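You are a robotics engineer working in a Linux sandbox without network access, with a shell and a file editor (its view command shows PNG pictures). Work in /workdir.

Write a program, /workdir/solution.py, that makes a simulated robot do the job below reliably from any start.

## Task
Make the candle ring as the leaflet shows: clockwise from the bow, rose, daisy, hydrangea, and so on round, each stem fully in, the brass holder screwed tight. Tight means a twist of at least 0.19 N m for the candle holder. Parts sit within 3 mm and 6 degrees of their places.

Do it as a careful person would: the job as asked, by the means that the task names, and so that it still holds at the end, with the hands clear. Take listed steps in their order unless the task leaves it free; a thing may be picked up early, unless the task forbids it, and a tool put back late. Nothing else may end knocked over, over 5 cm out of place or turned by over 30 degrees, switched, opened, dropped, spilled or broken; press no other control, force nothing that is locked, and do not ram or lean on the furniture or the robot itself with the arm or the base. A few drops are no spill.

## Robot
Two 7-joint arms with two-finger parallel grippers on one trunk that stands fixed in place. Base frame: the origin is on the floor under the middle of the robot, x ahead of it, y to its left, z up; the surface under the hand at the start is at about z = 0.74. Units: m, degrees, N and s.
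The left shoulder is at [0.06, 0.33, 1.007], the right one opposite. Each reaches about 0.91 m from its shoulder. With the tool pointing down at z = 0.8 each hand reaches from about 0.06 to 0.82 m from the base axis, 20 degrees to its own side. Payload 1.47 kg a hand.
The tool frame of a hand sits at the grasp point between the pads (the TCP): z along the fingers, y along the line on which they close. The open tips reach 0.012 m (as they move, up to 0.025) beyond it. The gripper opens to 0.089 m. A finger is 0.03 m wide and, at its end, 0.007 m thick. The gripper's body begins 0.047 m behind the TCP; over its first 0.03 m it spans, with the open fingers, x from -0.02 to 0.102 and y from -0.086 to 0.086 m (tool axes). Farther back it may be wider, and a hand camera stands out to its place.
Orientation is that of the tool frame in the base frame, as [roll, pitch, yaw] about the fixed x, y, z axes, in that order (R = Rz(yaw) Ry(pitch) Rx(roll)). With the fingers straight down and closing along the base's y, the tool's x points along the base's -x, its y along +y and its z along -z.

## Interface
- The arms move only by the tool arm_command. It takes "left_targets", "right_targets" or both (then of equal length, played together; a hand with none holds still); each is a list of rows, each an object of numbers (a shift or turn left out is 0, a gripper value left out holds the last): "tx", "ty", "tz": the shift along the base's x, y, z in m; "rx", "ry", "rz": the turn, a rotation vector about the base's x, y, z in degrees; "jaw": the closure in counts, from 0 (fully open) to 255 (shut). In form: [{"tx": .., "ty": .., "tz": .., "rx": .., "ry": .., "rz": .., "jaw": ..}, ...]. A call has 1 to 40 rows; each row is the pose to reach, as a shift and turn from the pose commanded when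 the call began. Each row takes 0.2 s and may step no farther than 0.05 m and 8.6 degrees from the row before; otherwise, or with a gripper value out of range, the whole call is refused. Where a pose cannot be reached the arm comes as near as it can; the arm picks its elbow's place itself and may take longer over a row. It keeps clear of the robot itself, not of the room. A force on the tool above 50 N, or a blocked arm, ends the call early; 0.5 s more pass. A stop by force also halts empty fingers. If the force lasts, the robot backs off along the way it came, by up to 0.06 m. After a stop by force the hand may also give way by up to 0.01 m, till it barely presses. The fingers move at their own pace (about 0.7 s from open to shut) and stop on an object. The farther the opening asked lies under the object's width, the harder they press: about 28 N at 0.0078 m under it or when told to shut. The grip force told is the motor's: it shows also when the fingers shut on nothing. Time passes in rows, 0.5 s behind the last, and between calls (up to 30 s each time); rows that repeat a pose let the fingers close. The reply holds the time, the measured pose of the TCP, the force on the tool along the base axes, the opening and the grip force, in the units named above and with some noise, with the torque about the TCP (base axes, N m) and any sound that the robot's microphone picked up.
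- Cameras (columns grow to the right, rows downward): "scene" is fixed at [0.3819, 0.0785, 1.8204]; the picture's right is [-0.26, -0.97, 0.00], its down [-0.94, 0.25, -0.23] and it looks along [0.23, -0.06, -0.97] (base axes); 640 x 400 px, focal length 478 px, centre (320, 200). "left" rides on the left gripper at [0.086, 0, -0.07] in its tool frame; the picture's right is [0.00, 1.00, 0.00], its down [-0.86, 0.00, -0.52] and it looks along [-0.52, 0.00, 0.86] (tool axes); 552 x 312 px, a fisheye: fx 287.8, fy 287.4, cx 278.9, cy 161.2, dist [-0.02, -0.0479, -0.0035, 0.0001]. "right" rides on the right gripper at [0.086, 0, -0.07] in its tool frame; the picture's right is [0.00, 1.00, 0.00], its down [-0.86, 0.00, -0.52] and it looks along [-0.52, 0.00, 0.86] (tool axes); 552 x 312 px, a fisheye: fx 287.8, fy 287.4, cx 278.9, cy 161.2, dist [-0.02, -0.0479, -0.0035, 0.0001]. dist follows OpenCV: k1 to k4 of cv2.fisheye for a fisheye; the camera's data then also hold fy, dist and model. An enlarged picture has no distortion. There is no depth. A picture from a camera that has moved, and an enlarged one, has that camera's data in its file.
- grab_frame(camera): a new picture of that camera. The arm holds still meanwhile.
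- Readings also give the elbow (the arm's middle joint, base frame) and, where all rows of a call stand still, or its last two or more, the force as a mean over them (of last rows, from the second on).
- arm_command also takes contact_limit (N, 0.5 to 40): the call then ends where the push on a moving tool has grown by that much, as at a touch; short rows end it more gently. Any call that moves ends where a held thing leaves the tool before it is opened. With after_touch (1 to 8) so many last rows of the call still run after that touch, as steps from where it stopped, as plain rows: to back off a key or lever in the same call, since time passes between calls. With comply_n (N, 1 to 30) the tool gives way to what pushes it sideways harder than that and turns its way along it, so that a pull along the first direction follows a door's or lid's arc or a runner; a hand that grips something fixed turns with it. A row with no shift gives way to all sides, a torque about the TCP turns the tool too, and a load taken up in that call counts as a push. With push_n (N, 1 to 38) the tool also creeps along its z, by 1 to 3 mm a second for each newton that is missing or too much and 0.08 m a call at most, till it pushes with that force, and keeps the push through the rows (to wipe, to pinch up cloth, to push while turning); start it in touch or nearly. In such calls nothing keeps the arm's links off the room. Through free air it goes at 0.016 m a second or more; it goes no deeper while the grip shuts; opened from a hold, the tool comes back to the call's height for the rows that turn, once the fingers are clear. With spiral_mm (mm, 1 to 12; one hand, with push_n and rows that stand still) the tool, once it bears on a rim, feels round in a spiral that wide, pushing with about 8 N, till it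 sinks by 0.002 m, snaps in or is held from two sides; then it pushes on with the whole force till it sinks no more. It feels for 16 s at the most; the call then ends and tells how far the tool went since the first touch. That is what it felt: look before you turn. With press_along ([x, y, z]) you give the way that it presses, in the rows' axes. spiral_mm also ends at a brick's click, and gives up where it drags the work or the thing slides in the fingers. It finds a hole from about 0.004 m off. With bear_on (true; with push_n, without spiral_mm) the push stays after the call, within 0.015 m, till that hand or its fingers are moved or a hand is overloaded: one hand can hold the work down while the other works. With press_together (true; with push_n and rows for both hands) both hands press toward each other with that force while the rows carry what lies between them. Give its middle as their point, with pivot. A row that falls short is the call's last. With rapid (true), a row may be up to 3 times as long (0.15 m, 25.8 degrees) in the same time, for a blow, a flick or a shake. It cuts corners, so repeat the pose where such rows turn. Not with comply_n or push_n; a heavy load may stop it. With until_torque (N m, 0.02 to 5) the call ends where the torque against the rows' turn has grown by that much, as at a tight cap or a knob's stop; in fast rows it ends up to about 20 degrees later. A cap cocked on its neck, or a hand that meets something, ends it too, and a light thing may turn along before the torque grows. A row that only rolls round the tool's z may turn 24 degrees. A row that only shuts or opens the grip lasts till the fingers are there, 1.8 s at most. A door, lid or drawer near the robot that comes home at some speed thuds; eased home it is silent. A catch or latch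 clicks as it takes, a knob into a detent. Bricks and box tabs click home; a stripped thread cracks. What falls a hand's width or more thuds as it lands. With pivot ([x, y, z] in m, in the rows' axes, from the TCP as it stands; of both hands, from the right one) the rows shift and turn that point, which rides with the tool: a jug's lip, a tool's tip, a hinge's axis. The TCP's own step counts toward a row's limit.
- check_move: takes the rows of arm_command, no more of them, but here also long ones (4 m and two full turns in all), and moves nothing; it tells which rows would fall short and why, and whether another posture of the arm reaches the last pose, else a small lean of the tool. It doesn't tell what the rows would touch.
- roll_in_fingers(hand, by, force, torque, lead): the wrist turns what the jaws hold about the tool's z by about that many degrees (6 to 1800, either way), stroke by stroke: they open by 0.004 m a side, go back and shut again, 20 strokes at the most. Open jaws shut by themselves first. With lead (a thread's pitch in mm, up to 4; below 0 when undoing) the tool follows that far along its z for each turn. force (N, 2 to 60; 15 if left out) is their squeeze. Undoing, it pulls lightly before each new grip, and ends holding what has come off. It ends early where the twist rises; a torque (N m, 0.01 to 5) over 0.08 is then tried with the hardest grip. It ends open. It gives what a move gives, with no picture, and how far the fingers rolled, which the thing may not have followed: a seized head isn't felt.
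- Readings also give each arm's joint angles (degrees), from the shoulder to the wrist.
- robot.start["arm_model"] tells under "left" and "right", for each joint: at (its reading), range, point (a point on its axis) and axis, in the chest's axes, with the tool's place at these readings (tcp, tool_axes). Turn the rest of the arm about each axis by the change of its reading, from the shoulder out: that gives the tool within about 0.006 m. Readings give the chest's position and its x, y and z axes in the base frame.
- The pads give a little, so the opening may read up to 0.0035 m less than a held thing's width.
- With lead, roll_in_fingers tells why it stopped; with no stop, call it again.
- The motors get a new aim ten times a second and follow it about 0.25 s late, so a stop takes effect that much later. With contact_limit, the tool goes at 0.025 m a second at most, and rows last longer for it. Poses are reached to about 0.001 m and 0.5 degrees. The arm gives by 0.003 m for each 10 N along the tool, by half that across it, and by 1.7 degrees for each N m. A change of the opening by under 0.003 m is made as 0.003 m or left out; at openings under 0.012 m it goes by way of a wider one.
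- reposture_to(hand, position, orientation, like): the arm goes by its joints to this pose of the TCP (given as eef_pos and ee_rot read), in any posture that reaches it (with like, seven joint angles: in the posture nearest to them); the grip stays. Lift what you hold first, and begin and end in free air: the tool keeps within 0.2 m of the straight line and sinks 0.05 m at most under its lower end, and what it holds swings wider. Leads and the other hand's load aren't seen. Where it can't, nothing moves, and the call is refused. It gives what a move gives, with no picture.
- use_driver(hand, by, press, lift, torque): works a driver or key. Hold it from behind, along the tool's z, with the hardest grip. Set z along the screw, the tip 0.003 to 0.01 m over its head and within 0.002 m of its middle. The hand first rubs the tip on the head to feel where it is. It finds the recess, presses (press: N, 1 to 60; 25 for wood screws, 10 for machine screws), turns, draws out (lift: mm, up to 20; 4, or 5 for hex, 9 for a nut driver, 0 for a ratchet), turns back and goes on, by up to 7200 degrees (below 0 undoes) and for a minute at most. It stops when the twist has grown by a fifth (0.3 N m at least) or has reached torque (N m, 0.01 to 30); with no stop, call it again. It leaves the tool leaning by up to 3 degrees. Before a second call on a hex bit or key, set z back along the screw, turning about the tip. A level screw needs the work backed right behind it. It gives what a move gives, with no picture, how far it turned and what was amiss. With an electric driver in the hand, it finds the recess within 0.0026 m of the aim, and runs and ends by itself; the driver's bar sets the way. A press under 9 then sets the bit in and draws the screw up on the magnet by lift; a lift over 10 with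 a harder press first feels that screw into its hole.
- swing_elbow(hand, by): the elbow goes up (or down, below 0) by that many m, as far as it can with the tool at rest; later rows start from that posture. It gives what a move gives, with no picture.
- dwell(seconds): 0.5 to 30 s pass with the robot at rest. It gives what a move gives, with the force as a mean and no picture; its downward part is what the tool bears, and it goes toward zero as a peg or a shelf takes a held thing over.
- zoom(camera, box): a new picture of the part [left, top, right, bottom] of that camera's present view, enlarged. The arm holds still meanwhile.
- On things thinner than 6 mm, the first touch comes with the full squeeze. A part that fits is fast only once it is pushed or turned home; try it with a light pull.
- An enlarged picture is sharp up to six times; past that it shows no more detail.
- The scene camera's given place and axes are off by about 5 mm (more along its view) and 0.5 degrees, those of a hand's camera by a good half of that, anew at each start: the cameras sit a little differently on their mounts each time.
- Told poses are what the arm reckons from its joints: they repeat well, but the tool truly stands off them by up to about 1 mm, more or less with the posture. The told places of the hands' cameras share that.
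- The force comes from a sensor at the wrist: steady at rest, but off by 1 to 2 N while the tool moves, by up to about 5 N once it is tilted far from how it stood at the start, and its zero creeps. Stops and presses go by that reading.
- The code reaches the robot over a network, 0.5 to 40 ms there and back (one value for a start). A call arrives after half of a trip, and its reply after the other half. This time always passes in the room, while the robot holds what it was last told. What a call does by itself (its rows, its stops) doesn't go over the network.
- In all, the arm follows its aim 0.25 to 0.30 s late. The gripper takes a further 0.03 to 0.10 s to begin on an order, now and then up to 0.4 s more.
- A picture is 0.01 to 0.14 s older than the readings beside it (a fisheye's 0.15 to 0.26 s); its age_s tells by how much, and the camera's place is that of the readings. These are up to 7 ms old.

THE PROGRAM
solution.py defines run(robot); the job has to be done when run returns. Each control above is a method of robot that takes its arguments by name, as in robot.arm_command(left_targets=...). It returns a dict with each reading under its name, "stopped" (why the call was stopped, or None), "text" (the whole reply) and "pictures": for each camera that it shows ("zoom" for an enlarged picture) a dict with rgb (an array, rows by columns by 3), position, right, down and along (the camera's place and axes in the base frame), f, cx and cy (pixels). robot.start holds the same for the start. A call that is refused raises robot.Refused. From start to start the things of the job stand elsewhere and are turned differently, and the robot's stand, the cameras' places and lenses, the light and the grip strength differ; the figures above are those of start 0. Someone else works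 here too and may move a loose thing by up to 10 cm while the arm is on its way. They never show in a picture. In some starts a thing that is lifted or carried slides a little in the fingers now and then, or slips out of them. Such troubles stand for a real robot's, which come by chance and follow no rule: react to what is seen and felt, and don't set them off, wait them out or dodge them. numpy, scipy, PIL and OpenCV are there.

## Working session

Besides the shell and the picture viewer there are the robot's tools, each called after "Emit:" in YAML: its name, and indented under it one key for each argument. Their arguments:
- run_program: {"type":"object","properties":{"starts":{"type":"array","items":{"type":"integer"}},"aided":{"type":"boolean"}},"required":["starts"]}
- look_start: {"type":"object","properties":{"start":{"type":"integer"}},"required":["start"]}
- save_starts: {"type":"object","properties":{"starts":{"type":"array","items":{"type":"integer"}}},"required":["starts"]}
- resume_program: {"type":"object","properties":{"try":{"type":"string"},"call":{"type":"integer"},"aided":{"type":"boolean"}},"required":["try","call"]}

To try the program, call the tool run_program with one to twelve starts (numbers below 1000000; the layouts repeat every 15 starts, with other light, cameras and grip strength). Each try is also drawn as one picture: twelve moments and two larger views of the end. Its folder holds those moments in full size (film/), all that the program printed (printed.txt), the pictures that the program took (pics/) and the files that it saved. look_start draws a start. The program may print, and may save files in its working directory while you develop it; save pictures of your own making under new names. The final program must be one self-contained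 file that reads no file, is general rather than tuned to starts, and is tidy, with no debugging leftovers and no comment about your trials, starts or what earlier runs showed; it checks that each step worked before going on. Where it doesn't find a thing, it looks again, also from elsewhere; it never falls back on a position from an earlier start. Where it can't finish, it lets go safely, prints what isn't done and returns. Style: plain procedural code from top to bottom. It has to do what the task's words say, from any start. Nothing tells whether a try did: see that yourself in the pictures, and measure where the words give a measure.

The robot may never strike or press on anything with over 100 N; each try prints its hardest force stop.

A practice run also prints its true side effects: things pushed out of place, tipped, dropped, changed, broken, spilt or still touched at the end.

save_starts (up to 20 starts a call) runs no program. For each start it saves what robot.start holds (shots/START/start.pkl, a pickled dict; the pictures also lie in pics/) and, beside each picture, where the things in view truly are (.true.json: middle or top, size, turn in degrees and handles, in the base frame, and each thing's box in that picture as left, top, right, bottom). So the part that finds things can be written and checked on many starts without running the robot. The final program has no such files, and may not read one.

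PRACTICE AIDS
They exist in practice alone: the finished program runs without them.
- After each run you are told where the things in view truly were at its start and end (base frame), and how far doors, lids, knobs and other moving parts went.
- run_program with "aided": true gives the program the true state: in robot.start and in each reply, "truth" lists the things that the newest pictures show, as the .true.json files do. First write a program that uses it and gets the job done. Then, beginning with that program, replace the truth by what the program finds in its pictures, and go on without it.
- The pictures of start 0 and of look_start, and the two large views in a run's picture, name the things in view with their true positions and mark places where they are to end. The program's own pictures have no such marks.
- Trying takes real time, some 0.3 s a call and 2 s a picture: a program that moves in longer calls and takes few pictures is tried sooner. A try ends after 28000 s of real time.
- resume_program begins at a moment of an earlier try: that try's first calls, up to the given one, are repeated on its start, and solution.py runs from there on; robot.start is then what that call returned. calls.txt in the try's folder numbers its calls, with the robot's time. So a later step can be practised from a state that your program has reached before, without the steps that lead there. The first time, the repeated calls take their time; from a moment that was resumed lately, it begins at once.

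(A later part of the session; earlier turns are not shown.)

```bash
cd /workdir && cat src/f_rescue.py && cat dev/t37.py && cat final.sh
```

```text
# ---------------------------------------------------------------- reading a fallen part's pose

def middle_height(kind):
    """How far the middle of a part's biggest piece lies from its foot."""
    profile = SHAPES[kind][-1][0]
    return (profile[0][0] + profile[-1][0]) / 2


def lowest_point(kind, foot, axis):
    """The height of the lowest point of a part whose axis runs from its foot in this direction."""
    return min(foot[2] + height * axis[2] - radius * np.hypot(*axis[:2])
               for profile, _, _ in SHAPES[kind] for height, radius in profile)


def levelled(axis, flat, steep):
    """The axis, made level or plumb where its upward part is below flat or above steep."""
    axis = axis * [abs(axis[2]) < steep, abs(axis[2]) < steep, abs(axis[2]) >= flat]
    return axis / np.linalg.norm(axis)


def on_ring(at):
    return np.linalg.norm(at[:2] - ring_point(None)) < RING_RADIUS


def on_table(at):
    """Whether a thing at this point can only be resting on the bare table."""
    return (np.linalg.norm(at[:2] - ring_point(None)) > RING_RADIUS + 0.02
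            and np.all(np.linalg.norm(state["racks"] - at[:2], axis=1) > 0.02))


def gain_maps(picture, kind):
    """For each piece of a part, how well each pixel suits it (-1 to 1), at half the picture's size."""
    layers, clear = materials(picture), clear_pixels(picture)
    any_piece = np.max([layers[material] for _, material, _ in SHAPES[kind]], axis=0)
    gains = [2 * np.maximum(layers[material], 0.5 * any_piece * (weight <= 1)) - 1
             for _, material, weight in SHAPES[kind]]
    return [cv2.resize(np.float32(np.where(clear, gain, np.maximum(gain, 0))), None, fx=0.5, fy=0.5,
                       interpolation=cv2.INTER_AREA) for gain in gains]


def overlap(kind, views, foot, axis):
    """How well a part's outline in this pose suits the views: the sum over its pixels, and the mean."""
    across = np.linalg.svd([axis])[2][1:]
    angles = np.linspace(0, 2 * np.pi, 16, endpoint=False)
    circle = np.c_[np.cos(angles), np.sin(angles)] @ across
    total = area = 0
    for picture, gains in views:
        labels = np.zeros(gains[0].shape, np.uint8)
        facing = np.sign(axis @ (picture["position"] - foot))
        for index, (profile, _, _) in sorted(enumerate(SHAPES[kind]), key=lambda item: facing * item[1][0][0][0]):
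            pixels = project(picture, np.vstack([foot + height * axis + radius * circle for height, radius in profile]))
            outline = cv2.convexHull(np.int32(np.clip(pixels - 0.5, -2000, 2000) * 8))
            cv2.fillConvexPoly(labels, outline, index + 1, shift=4)
        for index, (_, _, weight) in enumerate(SHAPES[kind]):
            covered = gains[index][labels == index + 1]
            total, area = total + weight * covered.sum(), area + weight * abs(covered).sum()
    return total, total / max(area, 1)


def read_pose(kind, pictures, near):
    """The foot and axis of a part that the pictures show near a point, or None."""
    grid = grid_around(near, 0.06, 0.002)
    layers = [plan_view(picture, grid) for picture in pictures]
    closeness = ramp(np.linalg.norm(grid["points"] - near, axis=-1), 0.06, 0.02)
    blobs = [(score, *point, height) for height in (0.757, 0.767, 0.777, 0.79) for score, point in peaks(
        closeness * np.mean([band(layer(SHAPES[kind][-1][1], height), grid, 0, PARTS[kind]["width"] / 2)
                             for layer in layers], axis=0), grid, 0.1, 0.05)]
    if not blobs:
        return None
    middle = np.array(max(blobs)[1:])
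    views = [(picture, gain_maps(picture, kind)) for picture in pictures]
    resting = PARTS[kind] is not PICK and on_table(middle)

    def unpack(values):
        axis = values[3:] / np.linalg.norm(values[3:])
        if resting:
            axis = levelled(axis, 0 if kind == "holder" else 0.8, 0.8)
        elif kind == "holder":  # over a dark ground its outline doesn't tell top from bottom
            axis = axis * np.copysign(1, axis[2])
        foot = values[:3] - middle_height(kind) * axis
        return foot + [0, 0, resting * (TABLE - lowest_point(kind, foot, axis))], axis

    def misfit(values):
        return -overlap(kind, views, *unpack(values))[0]

    def refine(guess):
        simplex = np.vstack([guess, guess + np.diag([0.004] * 3 + [0.25] * 3)])
        return minimize(misfit, guess, method="Nelder-Mead", options=dict(initial_simplex=simplex, maxfev=350)).x

    axes = [(0, 0, 1), (0, 0, -1)] + [(np.cos(angle), np.sin(angle), rise) for rise in (0.5, 0, -0.45, -1.2)
                                      for angle in np.radians(np.arange(0, 360, 12))]
    fits = []
    for _ in range(2):
        fits += [refine(guess) for guess in sorted((np.r_[middle, axis] for axis in axes), key=misfit)[:2]]
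        best = min(fits, key=misfit)
        middle = best[:3]
    best = min(best, refine(np.r_[middle, -best[3:]]), key=misfit)
    note('fit', kind, *unpack(best), overlap(kind, views, *unpack(best))[1])
    foot, axis = unpack(best)
    if overlap(kind, views, foot, axis)[1] < (0.3 if kind == "candle" else 0.4):
        return None
    middle, axis = foot + middle_height(kind) * axis, levelled(axis, 0.125, 0.99)
    return middle - middle_height(kind) * axis, axis


def examine(kind, at):
    """Looks at a point from three sides. Returns the foot and axis of the part there, or None."""
    hand = "left" if at[1] > 0 else "right"
    use(hand)
    set_gap(hand, 0)
    yaw = bearing(hand, at)
    ahead, left = tool_axes((0, 0, 0, yaw, 0))[:2, :2].T * [[1], [-1]]
    found = read_pose(kind, [look_down(hand, at, yaw, 0.085, aside=aside)
                             for aside in (0.11 * left, -0.11 * ahead, -0.11 * left)], at)
    if found is None and kind == "candle":
        at = locate(look_down(hand, at, yaw, 0.12), kind, at)
        return None if at is None else (np.array([*at, TABLE]), np.array([0, 0, 1]))
    return found


# ---------------------------------------------------------------- standing a fallen part up

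def clear_spots(hand):
    """Points on the bare table, away from its edges and well within this hand's reach, with room all round."""
    grid = make_grid((0.38, -0.4), (0.72, 0.4), 0.02)
    points, around = grid["points"], obstacles()
    room = (np.linalg.norm(points[..., None, :] - around[:, :2], axis=-1) - around[:, 2]).min(-1)
    score = np.minimum(room, 0.12) - 0.2 * abs(np.linalg.norm(points - shoulder(hand)[:2], axis=-1) - 0.48)
    score *= (room > 0.05) * (points[..., 1] * SIDE[hand] > -0.15)
    return [point for _, point in peaks(score, grid, 0, 0.06)[:8]]


def low_pinch(kind, point, floor, yaw, tilt):
    """The pose that pinches a part at this point, or as little higher as keeps the pads off the floor."""
    return pinch_pose(kind, [*point[:2], max(point[2], floor + 0.003 + pad_extent(tilt))], yaw, tilt)


def fallen_grips(kind, foot, axis, higher):
    """The ways to pinch a fallen part, this much higher than usual.

    Each tells the tilt at which the part would be upright in the hand, and where its foot would be.
    """
    floor = TABLE if on_table(foot + middle_height(kind) * axis) else max(TABLE, lowest_point(kind, foot, axis))
    heading = np.degrees(np.arctan2(axis[1], axis[0]))
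    around, grips = obstacles(), []
    for yaw in (heading, heading - np.copysign(180, heading), *YAWS[::2]):
        for tilt in FALLEN_TILTS if abs(yaw) <= YAWS.max() else ():
            axes = tool_axes((0, 0, 0, yaw, tilt))
            forward, skew, along = axis @ axes
            upright = np.degrees(np.arctan2(forward, -along))
            pinch = PARTS[kind]["grip"] + (pad_extent(upright) if abs(upright) < 65 else PAD_MIDDLE)
            pose = raised(low_pinch(kind, foot + pinch * axis, floor, yaw, tilt), higher)
            slack = round(min(OPEN_TO_TAKE + 0.05 * abs(skew), 0.085 - PARTS[kind]["width"]), 3)
            for hand in HANDS if PARTS[kind] is PICK or abs(skew) < 0.55 else ():
                grips.append(dict(hand=hand, pose=pose, slack=slack, skew=abs(skew), upright=upright,
                                  hold=(foot - pose[:3]) @ axes * [1, 0, 1],
                                  cost=pose_cost(hand, kind, pose, slack, around) + 60 * abs(skew)))
    return [grip for grip in grips if grip["cost"] < np.inf]


def standing_plans(kind, grips):
    """The ways to stand the part up at once from one of these grips, where it can be taken from next."""
    grips = [grip for grip in grips if grip["skew"] < 0.09 and -36 < grip["upright"] < 64]
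    around, plans = obstacles(), []
    for hand in {grip["hand"] for grip in grips}:
        points = state["rack holes"] if PARTS[kind] is PICK else clear_spots(hand)
        onward = np.minimum(job_costs(kind, [dict(at=point) for point in points]).min(-1), 300).mean(-1)
        for grip in [grip for grip in grips if grip["hand"] == hand][:6]:
            for point, later in zip(points, onward):
                poses = [hold_pose(grip["hold"], [*point, TABLE + 0.001], yaw, max(grip["upright"], -33))
                         for yaw in YAWS[::2]]
                costs = [pose_cost(hand, kind, pose, OPEN_TO_TAKE, around) for pose in poses]
                plans.append(dict(grip=grip, point=point, pose=poses[np.argmin(costs)],
                                  cost=grip["cost"] + min(costs) + later + 0.3 * abs(grip["upright"] - 10)))
    return plans


def laying_plans(kind, grips):
    """The ways to lay the part on a clear spot from one of these grips, so that it can be stood up next."""
    wanted = 66 if PARTS[kind] is PICK else 90
    options = []
    for grip in grips:
        leans = {tilt: (tilt - grip["upright"] + 180) % 360 - 180 for tilt in range(-30, 56, 5)}
        tilt = min(leans, key=lambda tilt: abs(abs(leans[tilt]) - wanted) + 10 * (leans[tilt] < 0))
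        cost = grip["cost"] + abs(abs(leans[tilt]) - wanted) + 2 * max(0, abs(leans[tilt]) - 90)
        options.append((cost, grip, tilt, leans[tilt] > 0))
    around, plans = obstacles(), []
    for cost, grip, tilt, foot_ahead in sorted(options, key=lambda option: option[0])[:6]:
        hand = grip["hand"]
        for point in clear_spots(hand):
            for yaw in YAWS[::4]:
                footward = yaw if foot_ahead else yaw - np.copysign(180, yaw)
                pose = low_pinch(kind, [*point, TABLE + PARTS[kind]["width"] / 2], TABLE + 0.001, yaw, tilt)
                onward = pose_cost(hand, kind, low_pinch(kind, [*point, 0], TABLE, footward, 60), 0.024, around)
                plans.append(dict(grip=grip, point=None, pose=pose,
                                  cost=cost + pose_cost(hand, kind, pose, OPEN_TO_TAKE, around) + min(onward, 150)))
    return plans


def plan_rescue(kind, foot, axis):
    """The cheapest plan that the arm can follow: to stand the part up, or else to lay it better; or None."""
    for higher in (0, 0.004, 0.008, 0.012):
        grips = fallen_grips(kind, foot, axis, higher)
        if kind == "chimney":
            grips += fallen_grips(kind, foot + PARTS[kind]["height"] * axis, -axis, higher)
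        if grips:
            break
    grips.sort(key=lambda grip: grip["cost"])
    for hand in HANDS if grips else ():
        park(hand)
    for make_plans in (standing_plans, laying_plans):
        for plan in sorted(make_plans(kind, grips), key=lambda plan: plan["cost"])[:30]:
            if plan["cost"] < np.inf and all(can_travel(plan["grip"]["hand"], pose, hang_of(kind))
                                             for pose in (plan["grip"]["pose"], plan["pose"])):
                return plan
    return None


def pick_up_fallen(kind, grip):
    """Takes a fallen part in this grip. Returns whether the hand holds it."""
    hand, width = grip["hand"], PARTS[kind]["width"]
    use(hand)
    set_gap(hand, width + grip["slack"])
    above = raised(grip["pose"], 0.05)
    if travel(hand, above, rest=1):
        state["failed"].append((hand, grip["pose"]))
        return False
    settle_at(hand, above)
    if not grasp(hand, kind, grip["pose"], width / 2, width + grip["slack"] - 0.003):
        return False
    park(hand, hang_of(kind))
    return True


def find_rack_hole(hand, near):
    """Where the empty hole of a rack near this point lies exactly, or None."""
    use(hand)
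    grid = grid_around(near, 0.025, 0.0005)
    picture = look_down(hand, near, bearing(hand, near), 0.07)
    found = peaks(rack_hole_likeness(plan_view(picture, grid), grid), grid, 0.1, 0.03)
    note('hole', found and found[0][1] - near)
    park(hand)
    return found[0][1] if found else None


def stand_in_rack(kind, plan):
    """Takes the fallen pick and sets it into the plan's hole of a rack. Returns where it stands, or None."""
    hand = plan["grip"]["hand"]
    hole = find_rack_hole(hand, plan["point"])
    if hole is None:
        state["rack holes"] = [point for point in state["rack holes"] if point is not plan["point"]]
    if hole is None or not pick_up_fallen(kind, plan["grip"]):
        return None
    pose = hold_pose(plan["grip"]["hold"], [*hole, TABLE + 0.004], *plan["pose"][3:])
    for spiral in (5, 9):
        if (carry(hand, kind, raised(pose, RACK_TOP - TABLE + 0.009))
                and lower_into(hand, pose, RACK_TOP - TABLE, spiral) < 0.006 and holds(hand)):
            let_go(hand, PARTS[kind]["width"] + OPEN_TO_TAKE, 0.05)
            state["rack holes"] = [point for point in state["rack holes"] if point is not plan["point"]]
            return hole
    state["failed"].append((hand, pose))
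    set_down()
    return None


def is_taken(kind, point):
    """Whether the leaflet or a known part leaves no room for a part of this kind at this point."""
    known = [(thing["kind"], thing["at"]) for thing in state["things"]]
    known += [(other, ring_point(place)) for other, place in state["fitted"]]
    return leaflet_distance(point) < 0.006 or any(
        np.linalg.norm(point[:2] - at) < 0.35 * (PARTS[kind]["width"] + PARTS[other]["width"]) for other, at in known)


def rescue(kind, at):
    """Sees to it that the part near this point stands where it can be taken. Returns where, or None."""
    for _ in range(6):
        found = examine(kind, at)
        if found is None:
            return None
        foot, axis = found
        middle = foot + middle_height(kind) * axis
        at = middle[:2]
        if is_taken(kind, middle):
            return None
        if axis[2] > 0.95 and not on_ring(at) and job_costs(kind, [dict(at=at)]).min() < IMPOSSIBLE:
            return at
        plan = plan_rescue(kind, foot, axis)
        note('plan', plan)
        if plan is None:
            return None
        hand = plan["grip"]["hand"]
        if plan["point"] is not None and PARTS[kind] is PICK:
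            hole = stand_in_rack(kind, plan)
            if hole is not None:
                return hole
        elif pick_up_fallen(kind, plan["grip"]):
            set_down(plan["pose"])
            state["failed"].append((hand, plan["pose"]))
            at = (state["aim"][hand][:3] + PAD_MIDDLE * tool_axes(state["aim"][hand])[:, 2])[:2]
    return None


def recover(kind):
    """Looks for the parts of this kind that are still needed, and sees to it that they stand."""
    state["strays"] = [stray for stray in state["strays"] if stray["kind"] != kind]
    for thing in loose(kind) + list_strays(kind):
        if any(thing is other for other in loose(kind)):
            forget(thing)
        elif len(loose(kind)) == len(open_places(kind)):
            return
        at = rescue(kind, thing["at"])
        note('rescued', kind, at)
        if at is not None:
            state["things"].append(dict(kind=kind, at=at))


import sys; sys.path.insert(0,'dev')
from t34 import *
run='037_start108'
def note(tag,*a): print(' ',tag,*a)
G['note']=note; import rec; rec.G['note']=note
P0=survey_pics(run); T={p['hand']:p['table'] for p in P0}
P=survey_pics(run,1)
for p in P: p['table']=T[p['hand']]
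state.update(table=T,leaflet=None,ring=None,racks=np.zeros((0,2)),things=[],strays=[],failed=[],surveys=0,
  fitted=[('holder',None),('bow',0)]+[('rose',i) for i in (1,4,7,10)]+[('daisy',i) for i in (2,8,11)])
rec.G['overview']=lambda:P
survey(); print(state['leaflet'],state['ring'],[(t['kind'],t['at'].round(3)) for t in state['things']],state['strays'],len(state['rack holes']))
print(list_strays('daisy'))
def zp(n):
    p=load(f'runs/{run}/pics/{n}_zoom.png'); p.update(table=T['left'],fingers=[]); return p
if __name__=='__main__':
  for ns in ((344,346,348),(351,353,355),(369,371,373),(376,378,380)):
    Z=[zp(n) for n in ns]; near=np.mean([hit(p,p['cx'],p['cy'],.772)[:2] for p in Z],axis=0); print(ns,near)
    f=read_pose('daisy',Z,near)
    if f is None: continue
    foot,ax=f; mid=foot+middle_height('daisy')*ax; print('taken',is_taken('daisy',mid),leaflet_distance(mid))
    for h in (0,.004):
        g=sorted(fallen_grips('daisy',foot,ax,h),key=lambda x:x['cost']); print('   ',h,len(g),[(x['hand'][0],int(x['pose'][3]),int(x['pose'][4]),round(float(x['skew']),2),int(x['cost'])) for x in g[:5]])
#!/bin/sh
cd /workdir && cat src/[a-y]_*.py | grep -v -E "^ *note\(" | python3 -c "
import sys; open('solution.py','w').write(sys.stdin.read().rstrip()+'\n')" && python3 -m py_compile solution.py
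```

```bash
cd /workdir && cat src/a_head.py src/b_move.py
```

```text
"""Builds the candle ring as the leaflet shows.

The holder is screwed on first; then come the bow, the roses, the daisies, the
hydrangeas, the candle and the chimney. Everything is found with the hand cameras.
A part that has fallen over is stood up again: a pick in a hole of a rack, the others
on the table.

A tool pose is (x, y, z, yaw, tilt): yaw is the bearing of the camera side of the hand,
and tilt leans the fingers toward that side, about the level line on which they close.
"""
from functools import lru_cache, partial

import cv2
import numpy as np
from scipy.optimize import least_squares, linear_sum_assignment, minimize
from scipy.spatial.transform import Rotation

HANDS = ("left", "right")
SIDE = {"left": 1, "right": -1}
TABLE = 0.74
RACK_TOP = 0.758

# The ring and its leaflet. A place is the number of a hole, clockwise, or None for the middle.
HOLES = 13
HOLE_CIRCLE = 0.088
RING_TOP = 0.772
RING_RADIUS = 0.113
LEAFLET_HALF_WIDTH = 0.21
LEAFLET_TOP = 1.02
LEAFLET_LEAN = np.radians(30)
PLACES = dict(holder=(None,), bow=(0,), rose=(1, 4, 7, 10), daisy=(2, 5, 8, 11),
              hydrangea=(3, 6, 9, 12), candle=(None,), chimney=(None,))
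# The height of the holder's foot when it is screwed on, and the twist that it is given.
SCREWED_HOME = 0.752
TIGHT = 0.26

# The parts: width, height, the fingertips' height over the foot in the grip, the heights at which
# the foot sits in its place and may first touch on the way there, how high it may seem to sit,
# and how well a picture has to match for the part to count as upright.
PICK = dict(width=0.032, height=0.047, grip=0.0235, seat=0.753, rim=RING_TOP, play=0.006, match=0.8)
PARTS = dict(
    holder=dict(width=0.055, height=0.028, grip=0.008, seat=0.756, rim=0.768, play=0.002, match=0.6),
    rose=PICK, hydrangea=PICK, bow=PICK, daisy=PICK,
    chimney=dict(width=0.0475, height=0.088, grip=0.06, seat=0.768, rim=0.844, play=0.006, match=0.45),
    candle=dict(width=0.032, height=0.076, grip=0.032, seat=0.768, rim=0.78, play=0.006, match=0.35))
# What marks a part's middle from above: material, its height over the foot, a radius that holds it.
MARKS = dict(bow=("gold", 0.038, 0.021), rose=("red", 0.038, 0.021), daisy=("gold", 0.045, 0.011),
             hydrangea=("blue", 0.036, 0.021), holder=("gold", 0.026, 0.033), candle=("gold", 0.064, 0.009))
# The round pieces that make up a part, the biggest last: (height, radius) pairs, material, weight.
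STALK = [(((0.0004, 0.0029), (0.018, 0.0029)), "moss", 3),
         (((0.018, 0.0075), (0.024, 0.011), (0.0275, 0.0085)), "moss", 1)]
HEAD = ((0.026, 0.011), (0.033, 0.0145), (0.041, 0.0145), (0.047, 0.008))
SHAPES = dict(
    bow=STALK + [(HEAD, "gold", 0.5)], rose=STALK + [(HEAD, "red", 0.5)],
    daisy=STALK + [(HEAD, "daisy", 0.5)], hydrangea=STALK + [(HEAD, "blue", 0.5)],
    holder=[(((0, 0.015), (0.01, 0.015)), "gold", 1), (((0.01, 0.0275), (0.028, 0.0275)), "gold", 1)],
    candle=[(((0.06, 0.002), (0.065, 0.004), (0.075, 0.001)), "gold", 3),
            (((0, 0.0155), (0.058, 0.0155)), "bright", 1)],
    chimney=[(((0, 0.0237), (0.088, 0.0237)), "glass", 1)])

# The arm and the hand.
ARM_LENGTH = 0.6488
WRIST_OFFSET = 0.076
WRIST_TO_TCP = 0.2467
JAW_SPAN = 0.089
PAD_MIDDLE = 0.012
CAMERA_IN_TOOL = np.array([0.086, 0.0, -0.07])
CAMERA_DOWN = 31.2
GLARE = 250
PARK_JOINTS = [0, -16, 0, 128, 0, 68, 0]
YAWS = np.arange(-150.0, 151.0, 6.0)
TILTS = (0, 8, 15, 22, 29, 36, 43, 50)
WAYS = [(hand, tilt) for hand in HANDS for tilt in TILTS]
FALLEN_TILTS = (-30, -15, 0, 15, 30, 40, 50, 55, 60)
OPEN_TO_TAKE = 0.014
OPEN_TO_LEAVE = 0.008
IMPOSSIBLE = 1e4
OFF_ITS_WAY = "the hand is off its way"
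NOTHING = np.zeros((0, 4))

state = {}


# ---------------------------------------------------------------- moving the arms

def tool_axes(pose):
    (cos, upright), (sin, lean) = np.cos(np.radians(pose[3:])), np.sin(np.radians(pose[3:]))
    return np.array([[cos * upright, sin, cos * lean], [sin * upright, -cos, sin * lean],
                     [lean, 0, -upright]])


def reading(hand, name):
    return np.array(state["reply"][f"{hand}_{name}"], float)


def measured_pose(hand):
    _, pitch, yaw = reading(hand, "ee_rot")
    return np.array([*reading(hand, "eef_pos"), yaw, -pitch])


def raised(pose, height):
    return pose + [0, 0, height, 0, 0]


def interpolate(start, poses, step, turn=8.0):
    """The poses of the rows that lead from start through the given poses."""
    path = []
    for goal in poses:
        change = goal - start
        count = np.ceil(max(1, np.linalg.norm(change[:3]) / step, np.hypot(*change[3:]) / turn))
        path += [start + change * i / count for i in range(1, int(count) + 1)]
        start = goal
    return path


def make_row(start, pose, gap=None):
    turn = Rotation.from_matrix(tool_axes(pose) @ tool_axes(start).T).as_rotvec(degrees=True)
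    row = dict(zip(("tx", "ty", "tz", "rx", "ry", "rz"), map(float, [*(pose - start)[:3], *turn])))
    return row if gap is None else dict(row, jaw=int(round(255 * (1 - gap / JAW_SPAN))))


def play(paths, gap=None, **options):
    """Plays a list of poses for each hand given. Returns why it was stopped, or None."""
    count = max(len(path) for path in paths.values())
    for first in range(0, count, 20):
        targets = {}
        for hand, path in paths.items():
            poses = [path[min(index, len(path) - 1)] for index in range(first, min(first + 20, count))]
            targets[hand + "_targets"] = [make_row(state["aim"][hand], pose, gap) for pose in poses]
            state["aim"][hand] = poses[-1]
        state["reply"] = state["robot"].arm_command(**targets, **options)
        stop = state["reply"]["stopped"]
        for hand in paths:
            here = measured_pose(hand)
            if not stop and np.linalg.norm((here - state["aim"][hand])[:3]) > 0.008:
                stop = OFF_ITS_WAY
            if stop or "push_n" in options:
                state["aim"][hand] = here
        if stop:
            return stop
    return None


def move(hand, *poses, step=0.04, rest=0, **options):
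    path = interpolate(state["aim"][hand], poses, step)
    return play({hand: path + path[-1:] * rest}, **options)


def set_gap(hand, gap):
    move(hand, state["aim"][hand], gap=gap)
    return float(reading(hand, "finger_gap"))


def settle_at(hand, pose):
    """Takes out the error that is left at the end of a move to this pose."""
    for _ in range(2):
        error = measured_pose(hand) - pose
        if np.linalg.norm(error[:2]) < 0.0006 and abs(error[2]) < 0.001 and max(abs(error[3:])) < 0.7:
            break
        state["aim"][hand] = pose + error
        move(hand, pose)


def park(hand, hang=0.03):
    """Takes the hand to its side, in a posture from which it reaches the whole table."""
    pose = np.array([0.38, 0.47 * SIDE[hand], 1.02, 0.0, 0.0])
    if np.allclose(state["aim"][hand], pose):
        return
    move(hand, *route(hand, state["aim"][hand], pose, hang), step=0.03 if state["load"] else 0.048)
    try:
        state["reply"] = state["robot"].reposture_to(
            hand=hand, position=pose[:3].tolist(), orientation=[180, 0, 0], like=PARK_JOINTS)
    except state["robot"].Refused:
        return
    state["aim"][hand] = measured_pose(hand) if state["reply"]["stopped"] else pose


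def use(hand):
    """Gets the other hand out of this one's way."""
    state["hand"] = hand
    park("left" if hand == "right" else "right")


# ---------------------------------------------------------------- reach and clearance

def shoulder(hand):
    return np.array([0.06, 0.33 * SIDE[hand], 1.007])


def bearing(hand, point):
    offset = point[:2] - shoulder(hand)[:2]
    return np.degrees(np.arctan2(offset[1], offset[0]))


def spare_reach(hand, pose):
    """How much farther the arm could stretch at this pose; below 0 it is out of reach."""
    along = tool_axes(pose)[:, 2]
    wrist = pose[:3] - WRIST_TO_TCP * along - shoulder(hand)
    if abs(pose[3] - bearing(hand, wrist + shoulder(hand))) > 140 or pose[1] * SIDE[hand] < -0.25:
        return -1.0
    height = wrist @ along
    stretch = np.hypot(np.sqrt(wrist @ wrist - height ** 2) - WRIST_OFFSET, height)
    return min(ARM_LENGTH - stretch, wrist[0] - 0.17)


def fingertip(gap):
    """How far the fingertips reach beyond the TCP at this opening."""
    return np.sqrt(0.057 ** 2 - (gap / 2 - 0.009) ** 2) - 0.0317


def box(low, high, spacing):
    """Points that fill a box."""
    axes = [np.linspace(a, b, int(np.ceil((b - a) / spacing)) + 1) for a, b in zip(low, high)]
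    return np.stack(np.meshgrid(*axes), -1).reshape(-1, 3)


def finger_pieces(closed, opened):
    """Points on each piece of the fingers in tool axes, anywhere between two openings."""
    inner, outer, tip = closed / 2, opened / 2, fingertip(closed)
    finger = [box((-0.015, inner, tip - 0.011), (0.015, outer + 0.007, tip), 0.008),
              box((-0.015, inner, tip - 0.04), (0.015, outer + 0.016, tip - 0.011), 0.008),
              box((-0.019, inner, -0.03), (0.019, outer + 0.032, -0.016), 0.015),
              box((-0.019, inner, -0.05), (0.019, outer + 0.05, -0.031), 0.02)]
    return finger + [piece * [1, -1, 1] for piece in finger]


@lru_cache(maxsize=None)
def hand_points(closed, opened):
    """Points on the hand and wrist in tool axes, with the fingers anywhere between two openings."""
    return np.vstack([*finger_pieces(closed, opened),
                      box((-0.035, -0.055, -0.09), (0.07, 0.055, -0.047), 0.025),
                      box((0.07, -0.03, -0.095), (0.115, 0.03, -0.055), 0.02),
                      box((-0.06, -0.04, -0.12), (-0.035, 0.04, -0.078), 0.025),
                      box((-0.05, -0.04, -0.2), (-0.05, 0.04, -0.12), 0.025),
                      box((-0.12, -0.05, -0.29), (-0.12, 0.05, -0.21), 0.025)])


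def ring_point(place):
    """Where a place of the ring lies."""
    ring = state["ring"]
    if place is None:
        return ring["centre"].copy()
    angle = ring["angle"] - place * 2 * np.pi / HOLES
    return ring["centre"] + HOLE_CIRCLE * np.array([np.cos(angle), np.sin(angle)])


def open_places(kind):
    return [place for place in PLACES[kind] if (kind, place) not in state["fitted"]]


def loose(kind):
    return [thing for thing in state["things"] if thing["kind"] == kind]


def forget(thing):
    state["things"] = [other for other in state["things"] if other is not thing]


def obstacles(but=None):
    """What stands on the table, as upright cylinders: x, y, radius and the height of the top."""
    rows = [(*point, 0.007, RACK_TOP + 0.001) for point in state["racks"]]
    rows += [(*thing["at"], PARTS[thing["kind"]]["width"] / 2, TABLE + PARTS[thing["kind"]]["height"])
             for thing in state["things"] if thing is not but]
    rows += [(*stray["at"], PARTS[stray["kind"]]["height"] / 2, TABLE + PICK["height"]) for stray in state["strays"]]
    if state["ring"]:
        angles = np.linspace(0, 2 * np.pi, 40, endpoint=False)
        rows += [(*(ring_point(None) + 0.087 * np.array([np.cos(a), np.sin(a)])), 0.027, RING_TOP - 0.002)
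                 for a in angles]
    rows += [(*ring_point(place), PARTS[kind]["width"] / 2, PARTS[kind]["seat"] + PARTS[kind]["height"])
             for kind, place in state["fitted"]]
    return np.reshape(rows, (-1, 4))


def clearance(pose, points, cylinders):
    """The least room round points of the hand, at this pose and anywhere straight above it."""
    behind_fingers = points[:, 2] < -0.03
    points = points @ tool_axes(pose).T + pose[:3]
    room = min(leaflet_distance(points).min() - 0.008, points[behind_fingers, 2].min() - TABLE - 0.005, 0.02)
    for top in np.unique(cylinders[:, 3]):
        low = points[points[:, 2] < top + 0.01]
        if len(low):
            x, y, radius, _ = cylinders[cylinders[:, 3] == top].T
            near = np.hypot(x - pose[0], y - pose[1]) < np.hypot(*(low[:, :2] - pose[:2]).T).max() + 0.05
            beside = np.hypot(low[:, :1] - x[near], low[:, 1:2] - y[near]) - radius[near]
            room = min(room, np.maximum(beside, 2 * (low[:, 2:] - top)).min(initial=room))
    return room


def safe_height(hang):
    """The TCP's height at which a load that reaches this far down passes over everything."""
    return max(obstacles()[:, 3].max(initial=0), TABLE + 0.09) + hang + 0.015


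def route(hand, start, goal, hang):
    """The poses that lead to a goal above the tops of all things; hang is how far the load reaches down."""
    height = safe_height(hang)
    first, last = (raised(pose, max(0, height - pose[2])) for pose in (start, goal))
    points = np.vstack([hand_points(0.03, 0.07), [0, 0, hang]])

    def drawn_in(pose, radius):
        offset = pose[:2] - shoulder(hand)[:2]
        return pose - np.r_[offset * max(0, 1 - radius / np.linalg.norm(offset)), 0, 0, 0]

    for radius in (1.0, 0.72, 0.66, 0.6, 0.55):
        way = [first, drawn_in(first, radius), drawn_in(last, radius), last]
        if all(spare_reach(hand, pose) > 0 and clearance(pose, points, NOTHING) > 0
               for pose in interpolate(first, way[1:], 0.03)[1:-1]):
            break
    return [pose for pose, before in zip(way + [goal], [start] + way) if not np.allclose(pose, before)] or [goal]


def travel(hand, goal, hang=0.03, **options):
    """Goes to a pose over the tops of all things, by way of parking if the arm's posture holds it back."""
    stop = move(hand, *route(hand, state["aim"][hand], goal, hang), **options)
    if stop == OFF_ITS_WAY:
        park(hand, hang)
        stop = move(hand, *route(hand, state["aim"][hand], goal, hang), **options)
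    return stop


def can_travel(hand, goal, hang):
    """Whether the arm gets to this pose from the posture that it has now."""
    start = state["aim"][hand]
    rows = [make_row(start, pose) for pose in interpolate(start, route(hand, start, goal, hang), 0.1, 15)]
    try:
        return "fall short" not in state["robot"].check_move(**{hand + "_targets": rows})["text"]
    except state["robot"].Refused:
        return False


# ---------------------------------------------------------------- choosing the grips

def hold_pose(hold, point, yaw, tilt):
    """The tool pose that brings hold, a point in tool axes, to a point of the room."""
    return np.array([*(point - tool_axes((0, 0, 0, yaw, tilt)) @ hold), yaw, tilt])


def pad_extent(angle):
    """How far the pads reach from their middle in a direction at this angle to the fingers."""
    return PAD_MIDDLE * abs(np.cos(np.radians(angle))) + 0.015 * abs(np.sin(np.radians(angle)))


def pinch_pose(kind, point, yaw, tilt):
    """The tool pose with the middle of the pads at this point, when they are shut on a part."""
    return hold_pose([0, 0, fingertip(PARTS[kind]["width"]) - PAD_MIDDLE], point, yaw, tilt)


def grip_pose(kind, at, foot, yaw, tilt):
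    """The tool pose that holds an upright part standing at this point and height."""
    return pinch_pose(kind, [*at, foot + PARTS[kind]["grip"] + pad_extent(tilt)], yaw, tilt)


def pose_cost(hand, kind, pose, slack, cylinders):
    """What a pose with the jaws round a part costs: little with room to spare, infinite if it can't be."""
    width = PARTS[kind]["width"]
    lifted = raised(pose, TABLE + 0.135 + PARTS[kind]["grip"] - pose[2])
    reach = min(spare_reach(hand, pose), spare_reach(hand, lifted) + 0.003)
    room = clearance(pose, hand_points(width, width + slack), cylinders) if reach > 0.006 else 0
    if room <= 0.002:
        return np.inf
    failures = sum(other == hand and all(abs(pose - failed) < [0.02, 0.02, 0.05, 25, 20])
                   for other, failed in state["failed"])
    return (4000 * max(0, 0.009 - room) + 700 * max(0, 0.025 - reach) + 60 * failures
            + 0.05 * abs(pose[3] - bearing(hand, pose)) + 30 * max(0, -SIDE[hand] * pose[1]))


def yaw_costs(hand, kind, at, foot, tilt, slack, cylinders):
    """What each of YAWS costs for holding an upright part at this tilt."""
    return np.array([pose_cost(hand, kind, grip_pose(kind, at, foot, yaw, tilt), slack, cylinders) for yaw in YAWS])


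def best_grip(job, at, foot, slack, but=None):
    """The grip pose with the most room at the job's tilt, or None."""
    costs = yaw_costs(job["hand"], job["kind"], at, foot, job["tilt"], slack, obstacles(but))
    return grip_pose(job["kind"], at, foot, YAWS[costs.argmin()], job["tilt"]) if costs.min() < np.inf else None


def job_costs(kind, things):
    """What it costs to bring each of these standing parts to each open place in each of WAYS."""
    def costs(at, foot, slack, around):
        return [yaw_costs(hand, kind, at, foot, tilt, slack, around).min() + 0.3 * tilt for hand, tilt in WAYS]

    takes = [costs(thing["at"], TABLE, OPEN_TO_TAKE, obstacles(thing)) for thing in things]
    puts = [costs(ring_point(place), PARTS[kind]["seat"], OPEN_TO_LEAVE, obstacles()) for place in open_places(kind)]
    return np.minimum(np.reshape(takes, (-1, 1, len(WAYS))) + puts, IMPOSSIBLE)


def choose_job(kind):
    """The part, place, hand and tilt to go on with, such that the other parts fit in too; or None."""
    things = loose(kind)
    costs = job_costs(kind, things)
    i, j = min(zip(*linear_sum_assignment(costs.min(-1))), key=lambda pair: costs[pair].min())
    if costs[i, j].min() == IMPOSSIBLE:
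        return None
    hand, tilt = WAYS[costs[i, j].argmin()]
    return dict(kind=kind, thing=things[i], place=open_places(kind)[j], hand=hand, tilt=tilt)
```

```bash
cd /workdir && cat src/e_work.py src/g_run.py
```

```text
# ---------------------------------------------------------------- taking and placing

def hang_of(kind):
    """How far a held part may reach below the TCP."""
    return PARTS[kind]["grip"] + 0.03


def locate(picture, kind, near, foot=TABLE):
    """The middle of an upright part of this kind that is seen from above near a point, or None."""
    grid = grid_around(near, 0.06, 0.0005)
    layer = plan_view(picture, grid)
    score = likeness(kind, layer, grid, foot) * (np.linalg.norm(grid["points"] - near, axis=-1) < 0.024)
    found = peaks(score, grid, 0.4, 0.04)
    if not found or np.linalg.norm(found[0][1] - near) > 0.016:
        return None
    point = found[0][1]
    if kind in MARKS:
        material, height, radius = MARKS[kind]
        mark = cv2.morphologyEx(layer(material, foot + height), cv2.MORPH_CLOSE,
                                cv2.getStructuringElement(cv2.MORPH_ELLIPSE, (17, 17)))
        for _ in range(3):
            weight = (mark + 1e-6) * (np.linalg.norm(grid["points"] - point, axis=-1) < radius)
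            point = np.tensordot(weight, grid["points"], 2) / weight.sum()
    return point


def still_there(hand, kind, at, foot=TABLE):
    """Whether the hand, just above this point, sees the part stand upright there."""
    grid = grid_around(at, 0.035, 0.001)
    picture = snap(hand, np.array([*at, foot + PARTS[kind]["grip"]]), 0.07)
    score = likeness(kind, plan_view(picture, grid), grid, foot)[np.linalg.norm(grid["points"] - at, axis=-1) < 0.003]
    note('score', kind, score.max())
    return score.max() > PARTS[kind]["match"]


def add_strangers(picture, at):
    """Adds the parts that the picture shows near this point, where none was known to stand."""
    grid = grid_around(at, 0.12, 0.002)
    layer = plan_view(picture, grid)
    for thing in list_things({kind: likeness(kind, layer, grid) for kind in PARTS}, grid, 0.65):
        if np.linalg.norm(thing["at"] - at) < 0.1 and all(
                np.linalg.norm(thing["at"] - known["at"]) > 0.018 for known in state["things"]):
            note('stranger', thing)
            state["things"].append(thing)


def holds(hand):
    """Whether the shut fingers have something between them."""
    return reading(hand, "finger_gap") > 0.012


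def let_go(hand, gap, rise):
    """Opens the fingers and draws them straight up."""
    set_gap(hand, gap)
    state["load"] = None
    move(hand, raised(state["aim"][hand], rise), step=0.015)


def grasp(hand, kind, pose, narrowest, widest):
    """Lowers the open hand to the pose and shuts it; it lets go again if the width is wrong."""
    opening, above = float(reading(hand, "finger_gap")), state["aim"][hand]
    touched = move(hand, pose, contact_limit=8)
    if not touched and narrowest < set_gap(hand, 0) < widest:
        state["load"] = (hand, kind, pose)
        return True
    note('missed', touched, reading(hand, "finger_gap"))
    state["failed"].append((hand, pose))
    let_go(hand, opening, above[2] - state["aim"][hand][2])
    return False


def take(job):
    """Picks up the job's part. Returns whether the hand holds it."""
    hand, kind, thing = job["hand"], job["kind"], job["thing"]
    part = PARTS[kind]
    use(hand)
    set_gap(hand, part["width"] + OPEN_TO_TAKE)
    picture = look_down(hand, thing["at"], best_grip(job, thing["at"], TABLE, OPEN_TO_TAKE, thing)[3], 0.12)
    at = locate(picture, kind, thing["at"])
    note('close', job, at)
    if at is None:
        return False
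    thing["at"] = at
    add_strangers(picture, at)
    grip = best_grip(job, at, TABLE, OPEN_TO_TAKE, thing)
    if grip is None:
        return False
    above = raised(grip, part["height"] - part["grip"] + 0.015)
    if travel(hand, above, rest=1):
        state["failed"].append((hand, grip))
        return False
    settle_at(hand, above)
    if not (still_there(hand, kind, at) and grasp(hand, kind, grip, part["width"] - 0.004, part["width"] + 0.004)):
        return False
    forget(thing)
    note('grip', job)
    return True


def carry(hand, kind, above):
    """Brings the held part to this pose. Returns whether it is there and still held."""
    if not holds(hand) or travel(hand, above, hang_of(kind), step=0.03):
        return False
    settle_at(hand, above)
    return holds(hand)


def lower_into(hand, seated, depth, spiral):
    """Lowers the load into an opening this deep, feeling for it if it lands on the rim.

    Returns how high above its seat the load stays.
    """
    move(hand, raised(seated, -0.006), contact_limit=5)
    note('touch', hand, seated)
    if 0.0018 < measured_pose(hand)[2] - seated[2] < depth + 0.007 and holds(hand):
        play({hand: [state["aim"][hand]] * 3}, push_n=9, spiral_mm=spiral, press_along=[0, 0, -1])
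        note('spiral', hand, seated)
        move(hand, raised(state["aim"][hand], -0.002), contact_limit=1)
    return measured_pose(hand)[2] - seated[2]


def set_down(pose=None):
    """Lowers the load till it touches and lets go: at this pose, or else where it was taken from."""
    hand, kind, origin = state["load"]
    for goal in [origin] if pose is None else [pose, origin]:
        if holds(hand) and not travel(hand, raised(goal, 0.025), hang_of(kind), step=0.03):
            move(hand, raised(goal, -0.002), contact_limit=3)
            break
    gap = max(PARTS[kind]["width"], float(reading(hand, "finger_gap"))) + OPEN_TO_TAKE
    let_go(hand, min(gap, JAW_SPAN), 0.05)


def look_at_place(hand, place, yaw, hang=0.03):
    """A picture from above a place of the ring, and what read_ring finds in it."""
    picture = look_down(hand, ring_point(place), yaw, 0.15 if place is None else 0.2, hang)
    return picture, read_ring(picture)


def is_seen_in_place(hand, kind, place, yaw):
    """Whether a look from above, or a second one at another yaw, shows the part in its place."""
    for turn in (0, -50 * np.sign(yaw + 1e-3)):
        picture, seen = look_at_place(hand, place, yaw + turn)
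        note('after', kind, place, seen)
        if place in seen:
            return True
        at = locate(picture, kind, ring_point(None), PARTS[kind]["seat"]) if seen and place is None else None
        if at is not None and np.linalg.norm(at - ring_point(None)) < 0.0025:
            return True
    return False


def put(job):
    """Sets the held part into its place, or else back where it stood. Returns whether it is in."""
    hand, kind, place = job["hand"], job["kind"], job["place"]
    part = PARTS[kind]
    depth = part["rim"] - part["seat"]
    for spiral in (4, 6):
        seated = best_grip(job, ring_point(place), part["seat"], OPEN_TO_LEAVE)
        if seated is None or not holds(hand):
            break
        _, seen = look_at_place(hand, place, seated[3], hang_of(kind))
        at = seen.get(place, ring_point(place))
        note('ring', job, seen, at)
        seated = best_grip(job, at, part["seat"], OPEN_TO_LEAVE)
        if not seen or seated is None:
            break
        if not carry(hand, kind, raised(seated, depth + 0.008)):
            state["failed"].append((hand, seated))
            continue
        note('held', job)
        if lower_into(hand, seated, depth, spiral) < part["play"] and holds(hand):
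            let_go(hand, part["width"] + OPEN_TO_LEAVE, part["height"] - part["grip"] + 0.015)
            state["fitted"].append((kind, place))
            if is_seen_in_place(hand, kind, place, seated[3]):
                return True
            state["fitted"].pop()
            return False
    set_down()
    return False


# ---------------------------------------------------------------- screwing the holder on

def twist(hand, samples):
    """The mean torque with which the hand is held back in turning clockwise."""
    torques = []
    for _ in range(samples):
        state["reply"] = state["robot"].dwell(seconds=0.5)
        torques.append(reading(hand, "torque")[2])
    return np.mean(torques)


def holder_arc(start, end, tilt, step=8):
    """The poses that turn the hand round the holder from one yaw to another."""
    yaws = np.linspace(start, end, max(1, int(np.ceil(abs(end - start) / step))) + 1)[1:]
    return [grip_pose("holder", ring_point(None), SCREWED_HOME, yaw, tilt) for yaw in yaws]


def choose_stroke():
    """The hand, tilt and first and last yaw of the longest free stroke round the holder, or None."""
    centre, around, ways = ring_point(None), obstacles(), []
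    around = around[np.linalg.norm(around[:, :2] - centre, axis=1) > 0.01]
    for hand in HANDS:
        for tilt in TILTS[:5]:
            free = yaw_costs(hand, "holder", centre, SCREWED_HOME, tilt, 0.01, around) < np.inf
            stretches = np.split(np.arange(len(YAWS)), np.flatnonzero(~free))
            yaws = YAWS[max((stretch[free[stretch]] for stretch in stretches), key=len)]
            if len(yaws) > 10:
                ways.append((min(len(yaws), 36) - 0.5 * tilt, hand, tilt,
                             min(yaws.max(), yaws.mean() + 105), max(yaws.min(), yaws.mean() - 105)))
    return max(ways)[1:] if ways else None


def tighten(hand, first, tilt):
    """Turns the holder on in small steps, weighing the twist at rest. Returns whether it is tight."""
    zero = twist(hand, 6)
    set_gap(hand, 0)
    for pose in holder_arc(first, first - 48, tilt, 3):
        play({hand: [pose]})
        torque = twist(hand, 3) - zero
        note('creep', hand, torque)
        if torque > TIGHT - 0.02 and (torque + twist(hand, 3) - zero) / 2 > TIGHT:
            return True
    return False


def screw_holder():
    """Turns the holder down its stud stroke by stroke. Returns whether it is tight."""
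    part, stroke = PARTS["holder"], choose_stroke()
    if stroke is None:
        return False
    hand, tilt, first, last = stroke
    use(hand)
    set_gap(hand, part["width"] + 0.012)
    if not look_at_place(hand, None, first)[1]:
        return False
    grip = holder_arc(first, first, tilt)[0]
    if (travel(hand, raised(grip, 0.035), rest=1) or not still_there(hand, "holder", ring_point(None), part["seat"])
            or not grasp(hand, "holder", grip, part["width"] - 0.004, part["width"] + 0.004)):
        return False
    tight = False
    for _ in range(int(2000 / (first - last)) + 1):
        if abs(set_gap(hand, 0) - part["width"]) > 0.004:
            break
        stop = play({hand: holder_arc(first, last, tilt)}, until_torque=0.08)
        note('stroke', hand, stop)
        set_gap(hand, part["width"] + 0.009)
        play({hand: holder_arc(state["aim"][hand][3], first, tilt)})
        if stop:
            tight = tighten(hand, first, tilt)
            if tight:
                break
            set_gap(hand, part["width"] + 0.009)
            play({hand: holder_arc(state["aim"][hand][3], first, tilt)})
    let_go(hand, part["width"] + 0.009, 0.04)
    return is_seen_in_place(hand, "holder", None, state["aim"][hand][3]) and tight


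# ---------------------------------------------------------------- the job

def fit(kind):
    """Brings the parts of one kind into their places. Returns whether all are in."""
    mishaps = 0
    while open_places(kind) and mishaps < 5:
        job = choose_job(kind) if loose(kind) else None
        note('job', job)
        if job and take(job) and put(job):
            continue
        mishaps += 1
        survey()
        note('survey')
        recover(kind)
    return not open_places(kind)


def fasten_holder():
    """Sets the holder on its stud and screws it tight. Returns whether it is."""
    for _ in range(3):
        if not fit("holder"):
            return False
        if screw_holder():
            return True
        survey()
        if loose("holder"):
            state["fitted"].clear()
    return False


def missing_picks():
    """The picks that were fitted but aren't seen in their holes."""
    seen = look_at_place(state["hand"], None, 0)[1]
    return [(kind, place) for kind, place in state["fitted"] if place is not None and place not in seen
            and not is_seen_in_place(state["hand"], kind, place, 0)]


def build():
    """Does the steps of the leaflet in their order. Returns what isn't done, or None."""
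    if not any(survey() and all(calibrate(hand) for hand in HANDS) for _ in range(3)):
        return "the ring wasn't found, so nothing is fitted"
    note('survey')
    if not fasten_holder():
        return "the holder isn't screwed tight, so the later steps are left out"
    for _ in range(2):
        for kind in PLACES:
            if not fit(kind):
                return f"not every {kind} is in its place, so the later steps are left out"
        missing = missing_picks()
        note('missing', missing)
        if not missing:
            return None
        state["fitted"] = [part for part in state["fitted"] if part not in missing]
    return "a pick has come out of its hole"


def run(robot):
    state.clear()
    state.update(robot=robot, reply=robot.start, table={}, error={hand: np.zeros(6) for hand in HANDS},
                 surveys=0, leaflet=None, ring=None, racks=np.zeros((0, 2)), things=[], strays=[],
                 fitted=[], failed=[], load=None)
    state["aim"] = {hand: measured_pose(hand) for hand in HANDS}
    for hand in HANDS:
        if abs(state["aim"][hand][3]) > 120:
            wound_clockwise = reading(hand, "joint angles")[6] > 0
            state["aim"][hand][3] = state["aim"][hand][3] % 360 - 360 * wound_clockwise
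    try:
        undone = build()
    except robot.Refused as refusal:
        undone = f"the robot refused a call ({refusal}) with {len(state['fitted'])} parts fitted"
        state["aim"] = {hand: measured_pose(hand) for hand in HANDS}
        if state["load"]:
            set_down()
    for hand in HANDS:
        park(hand)
    print(f"Not done: {undone}." if undone else "The candle ring is made.")
```

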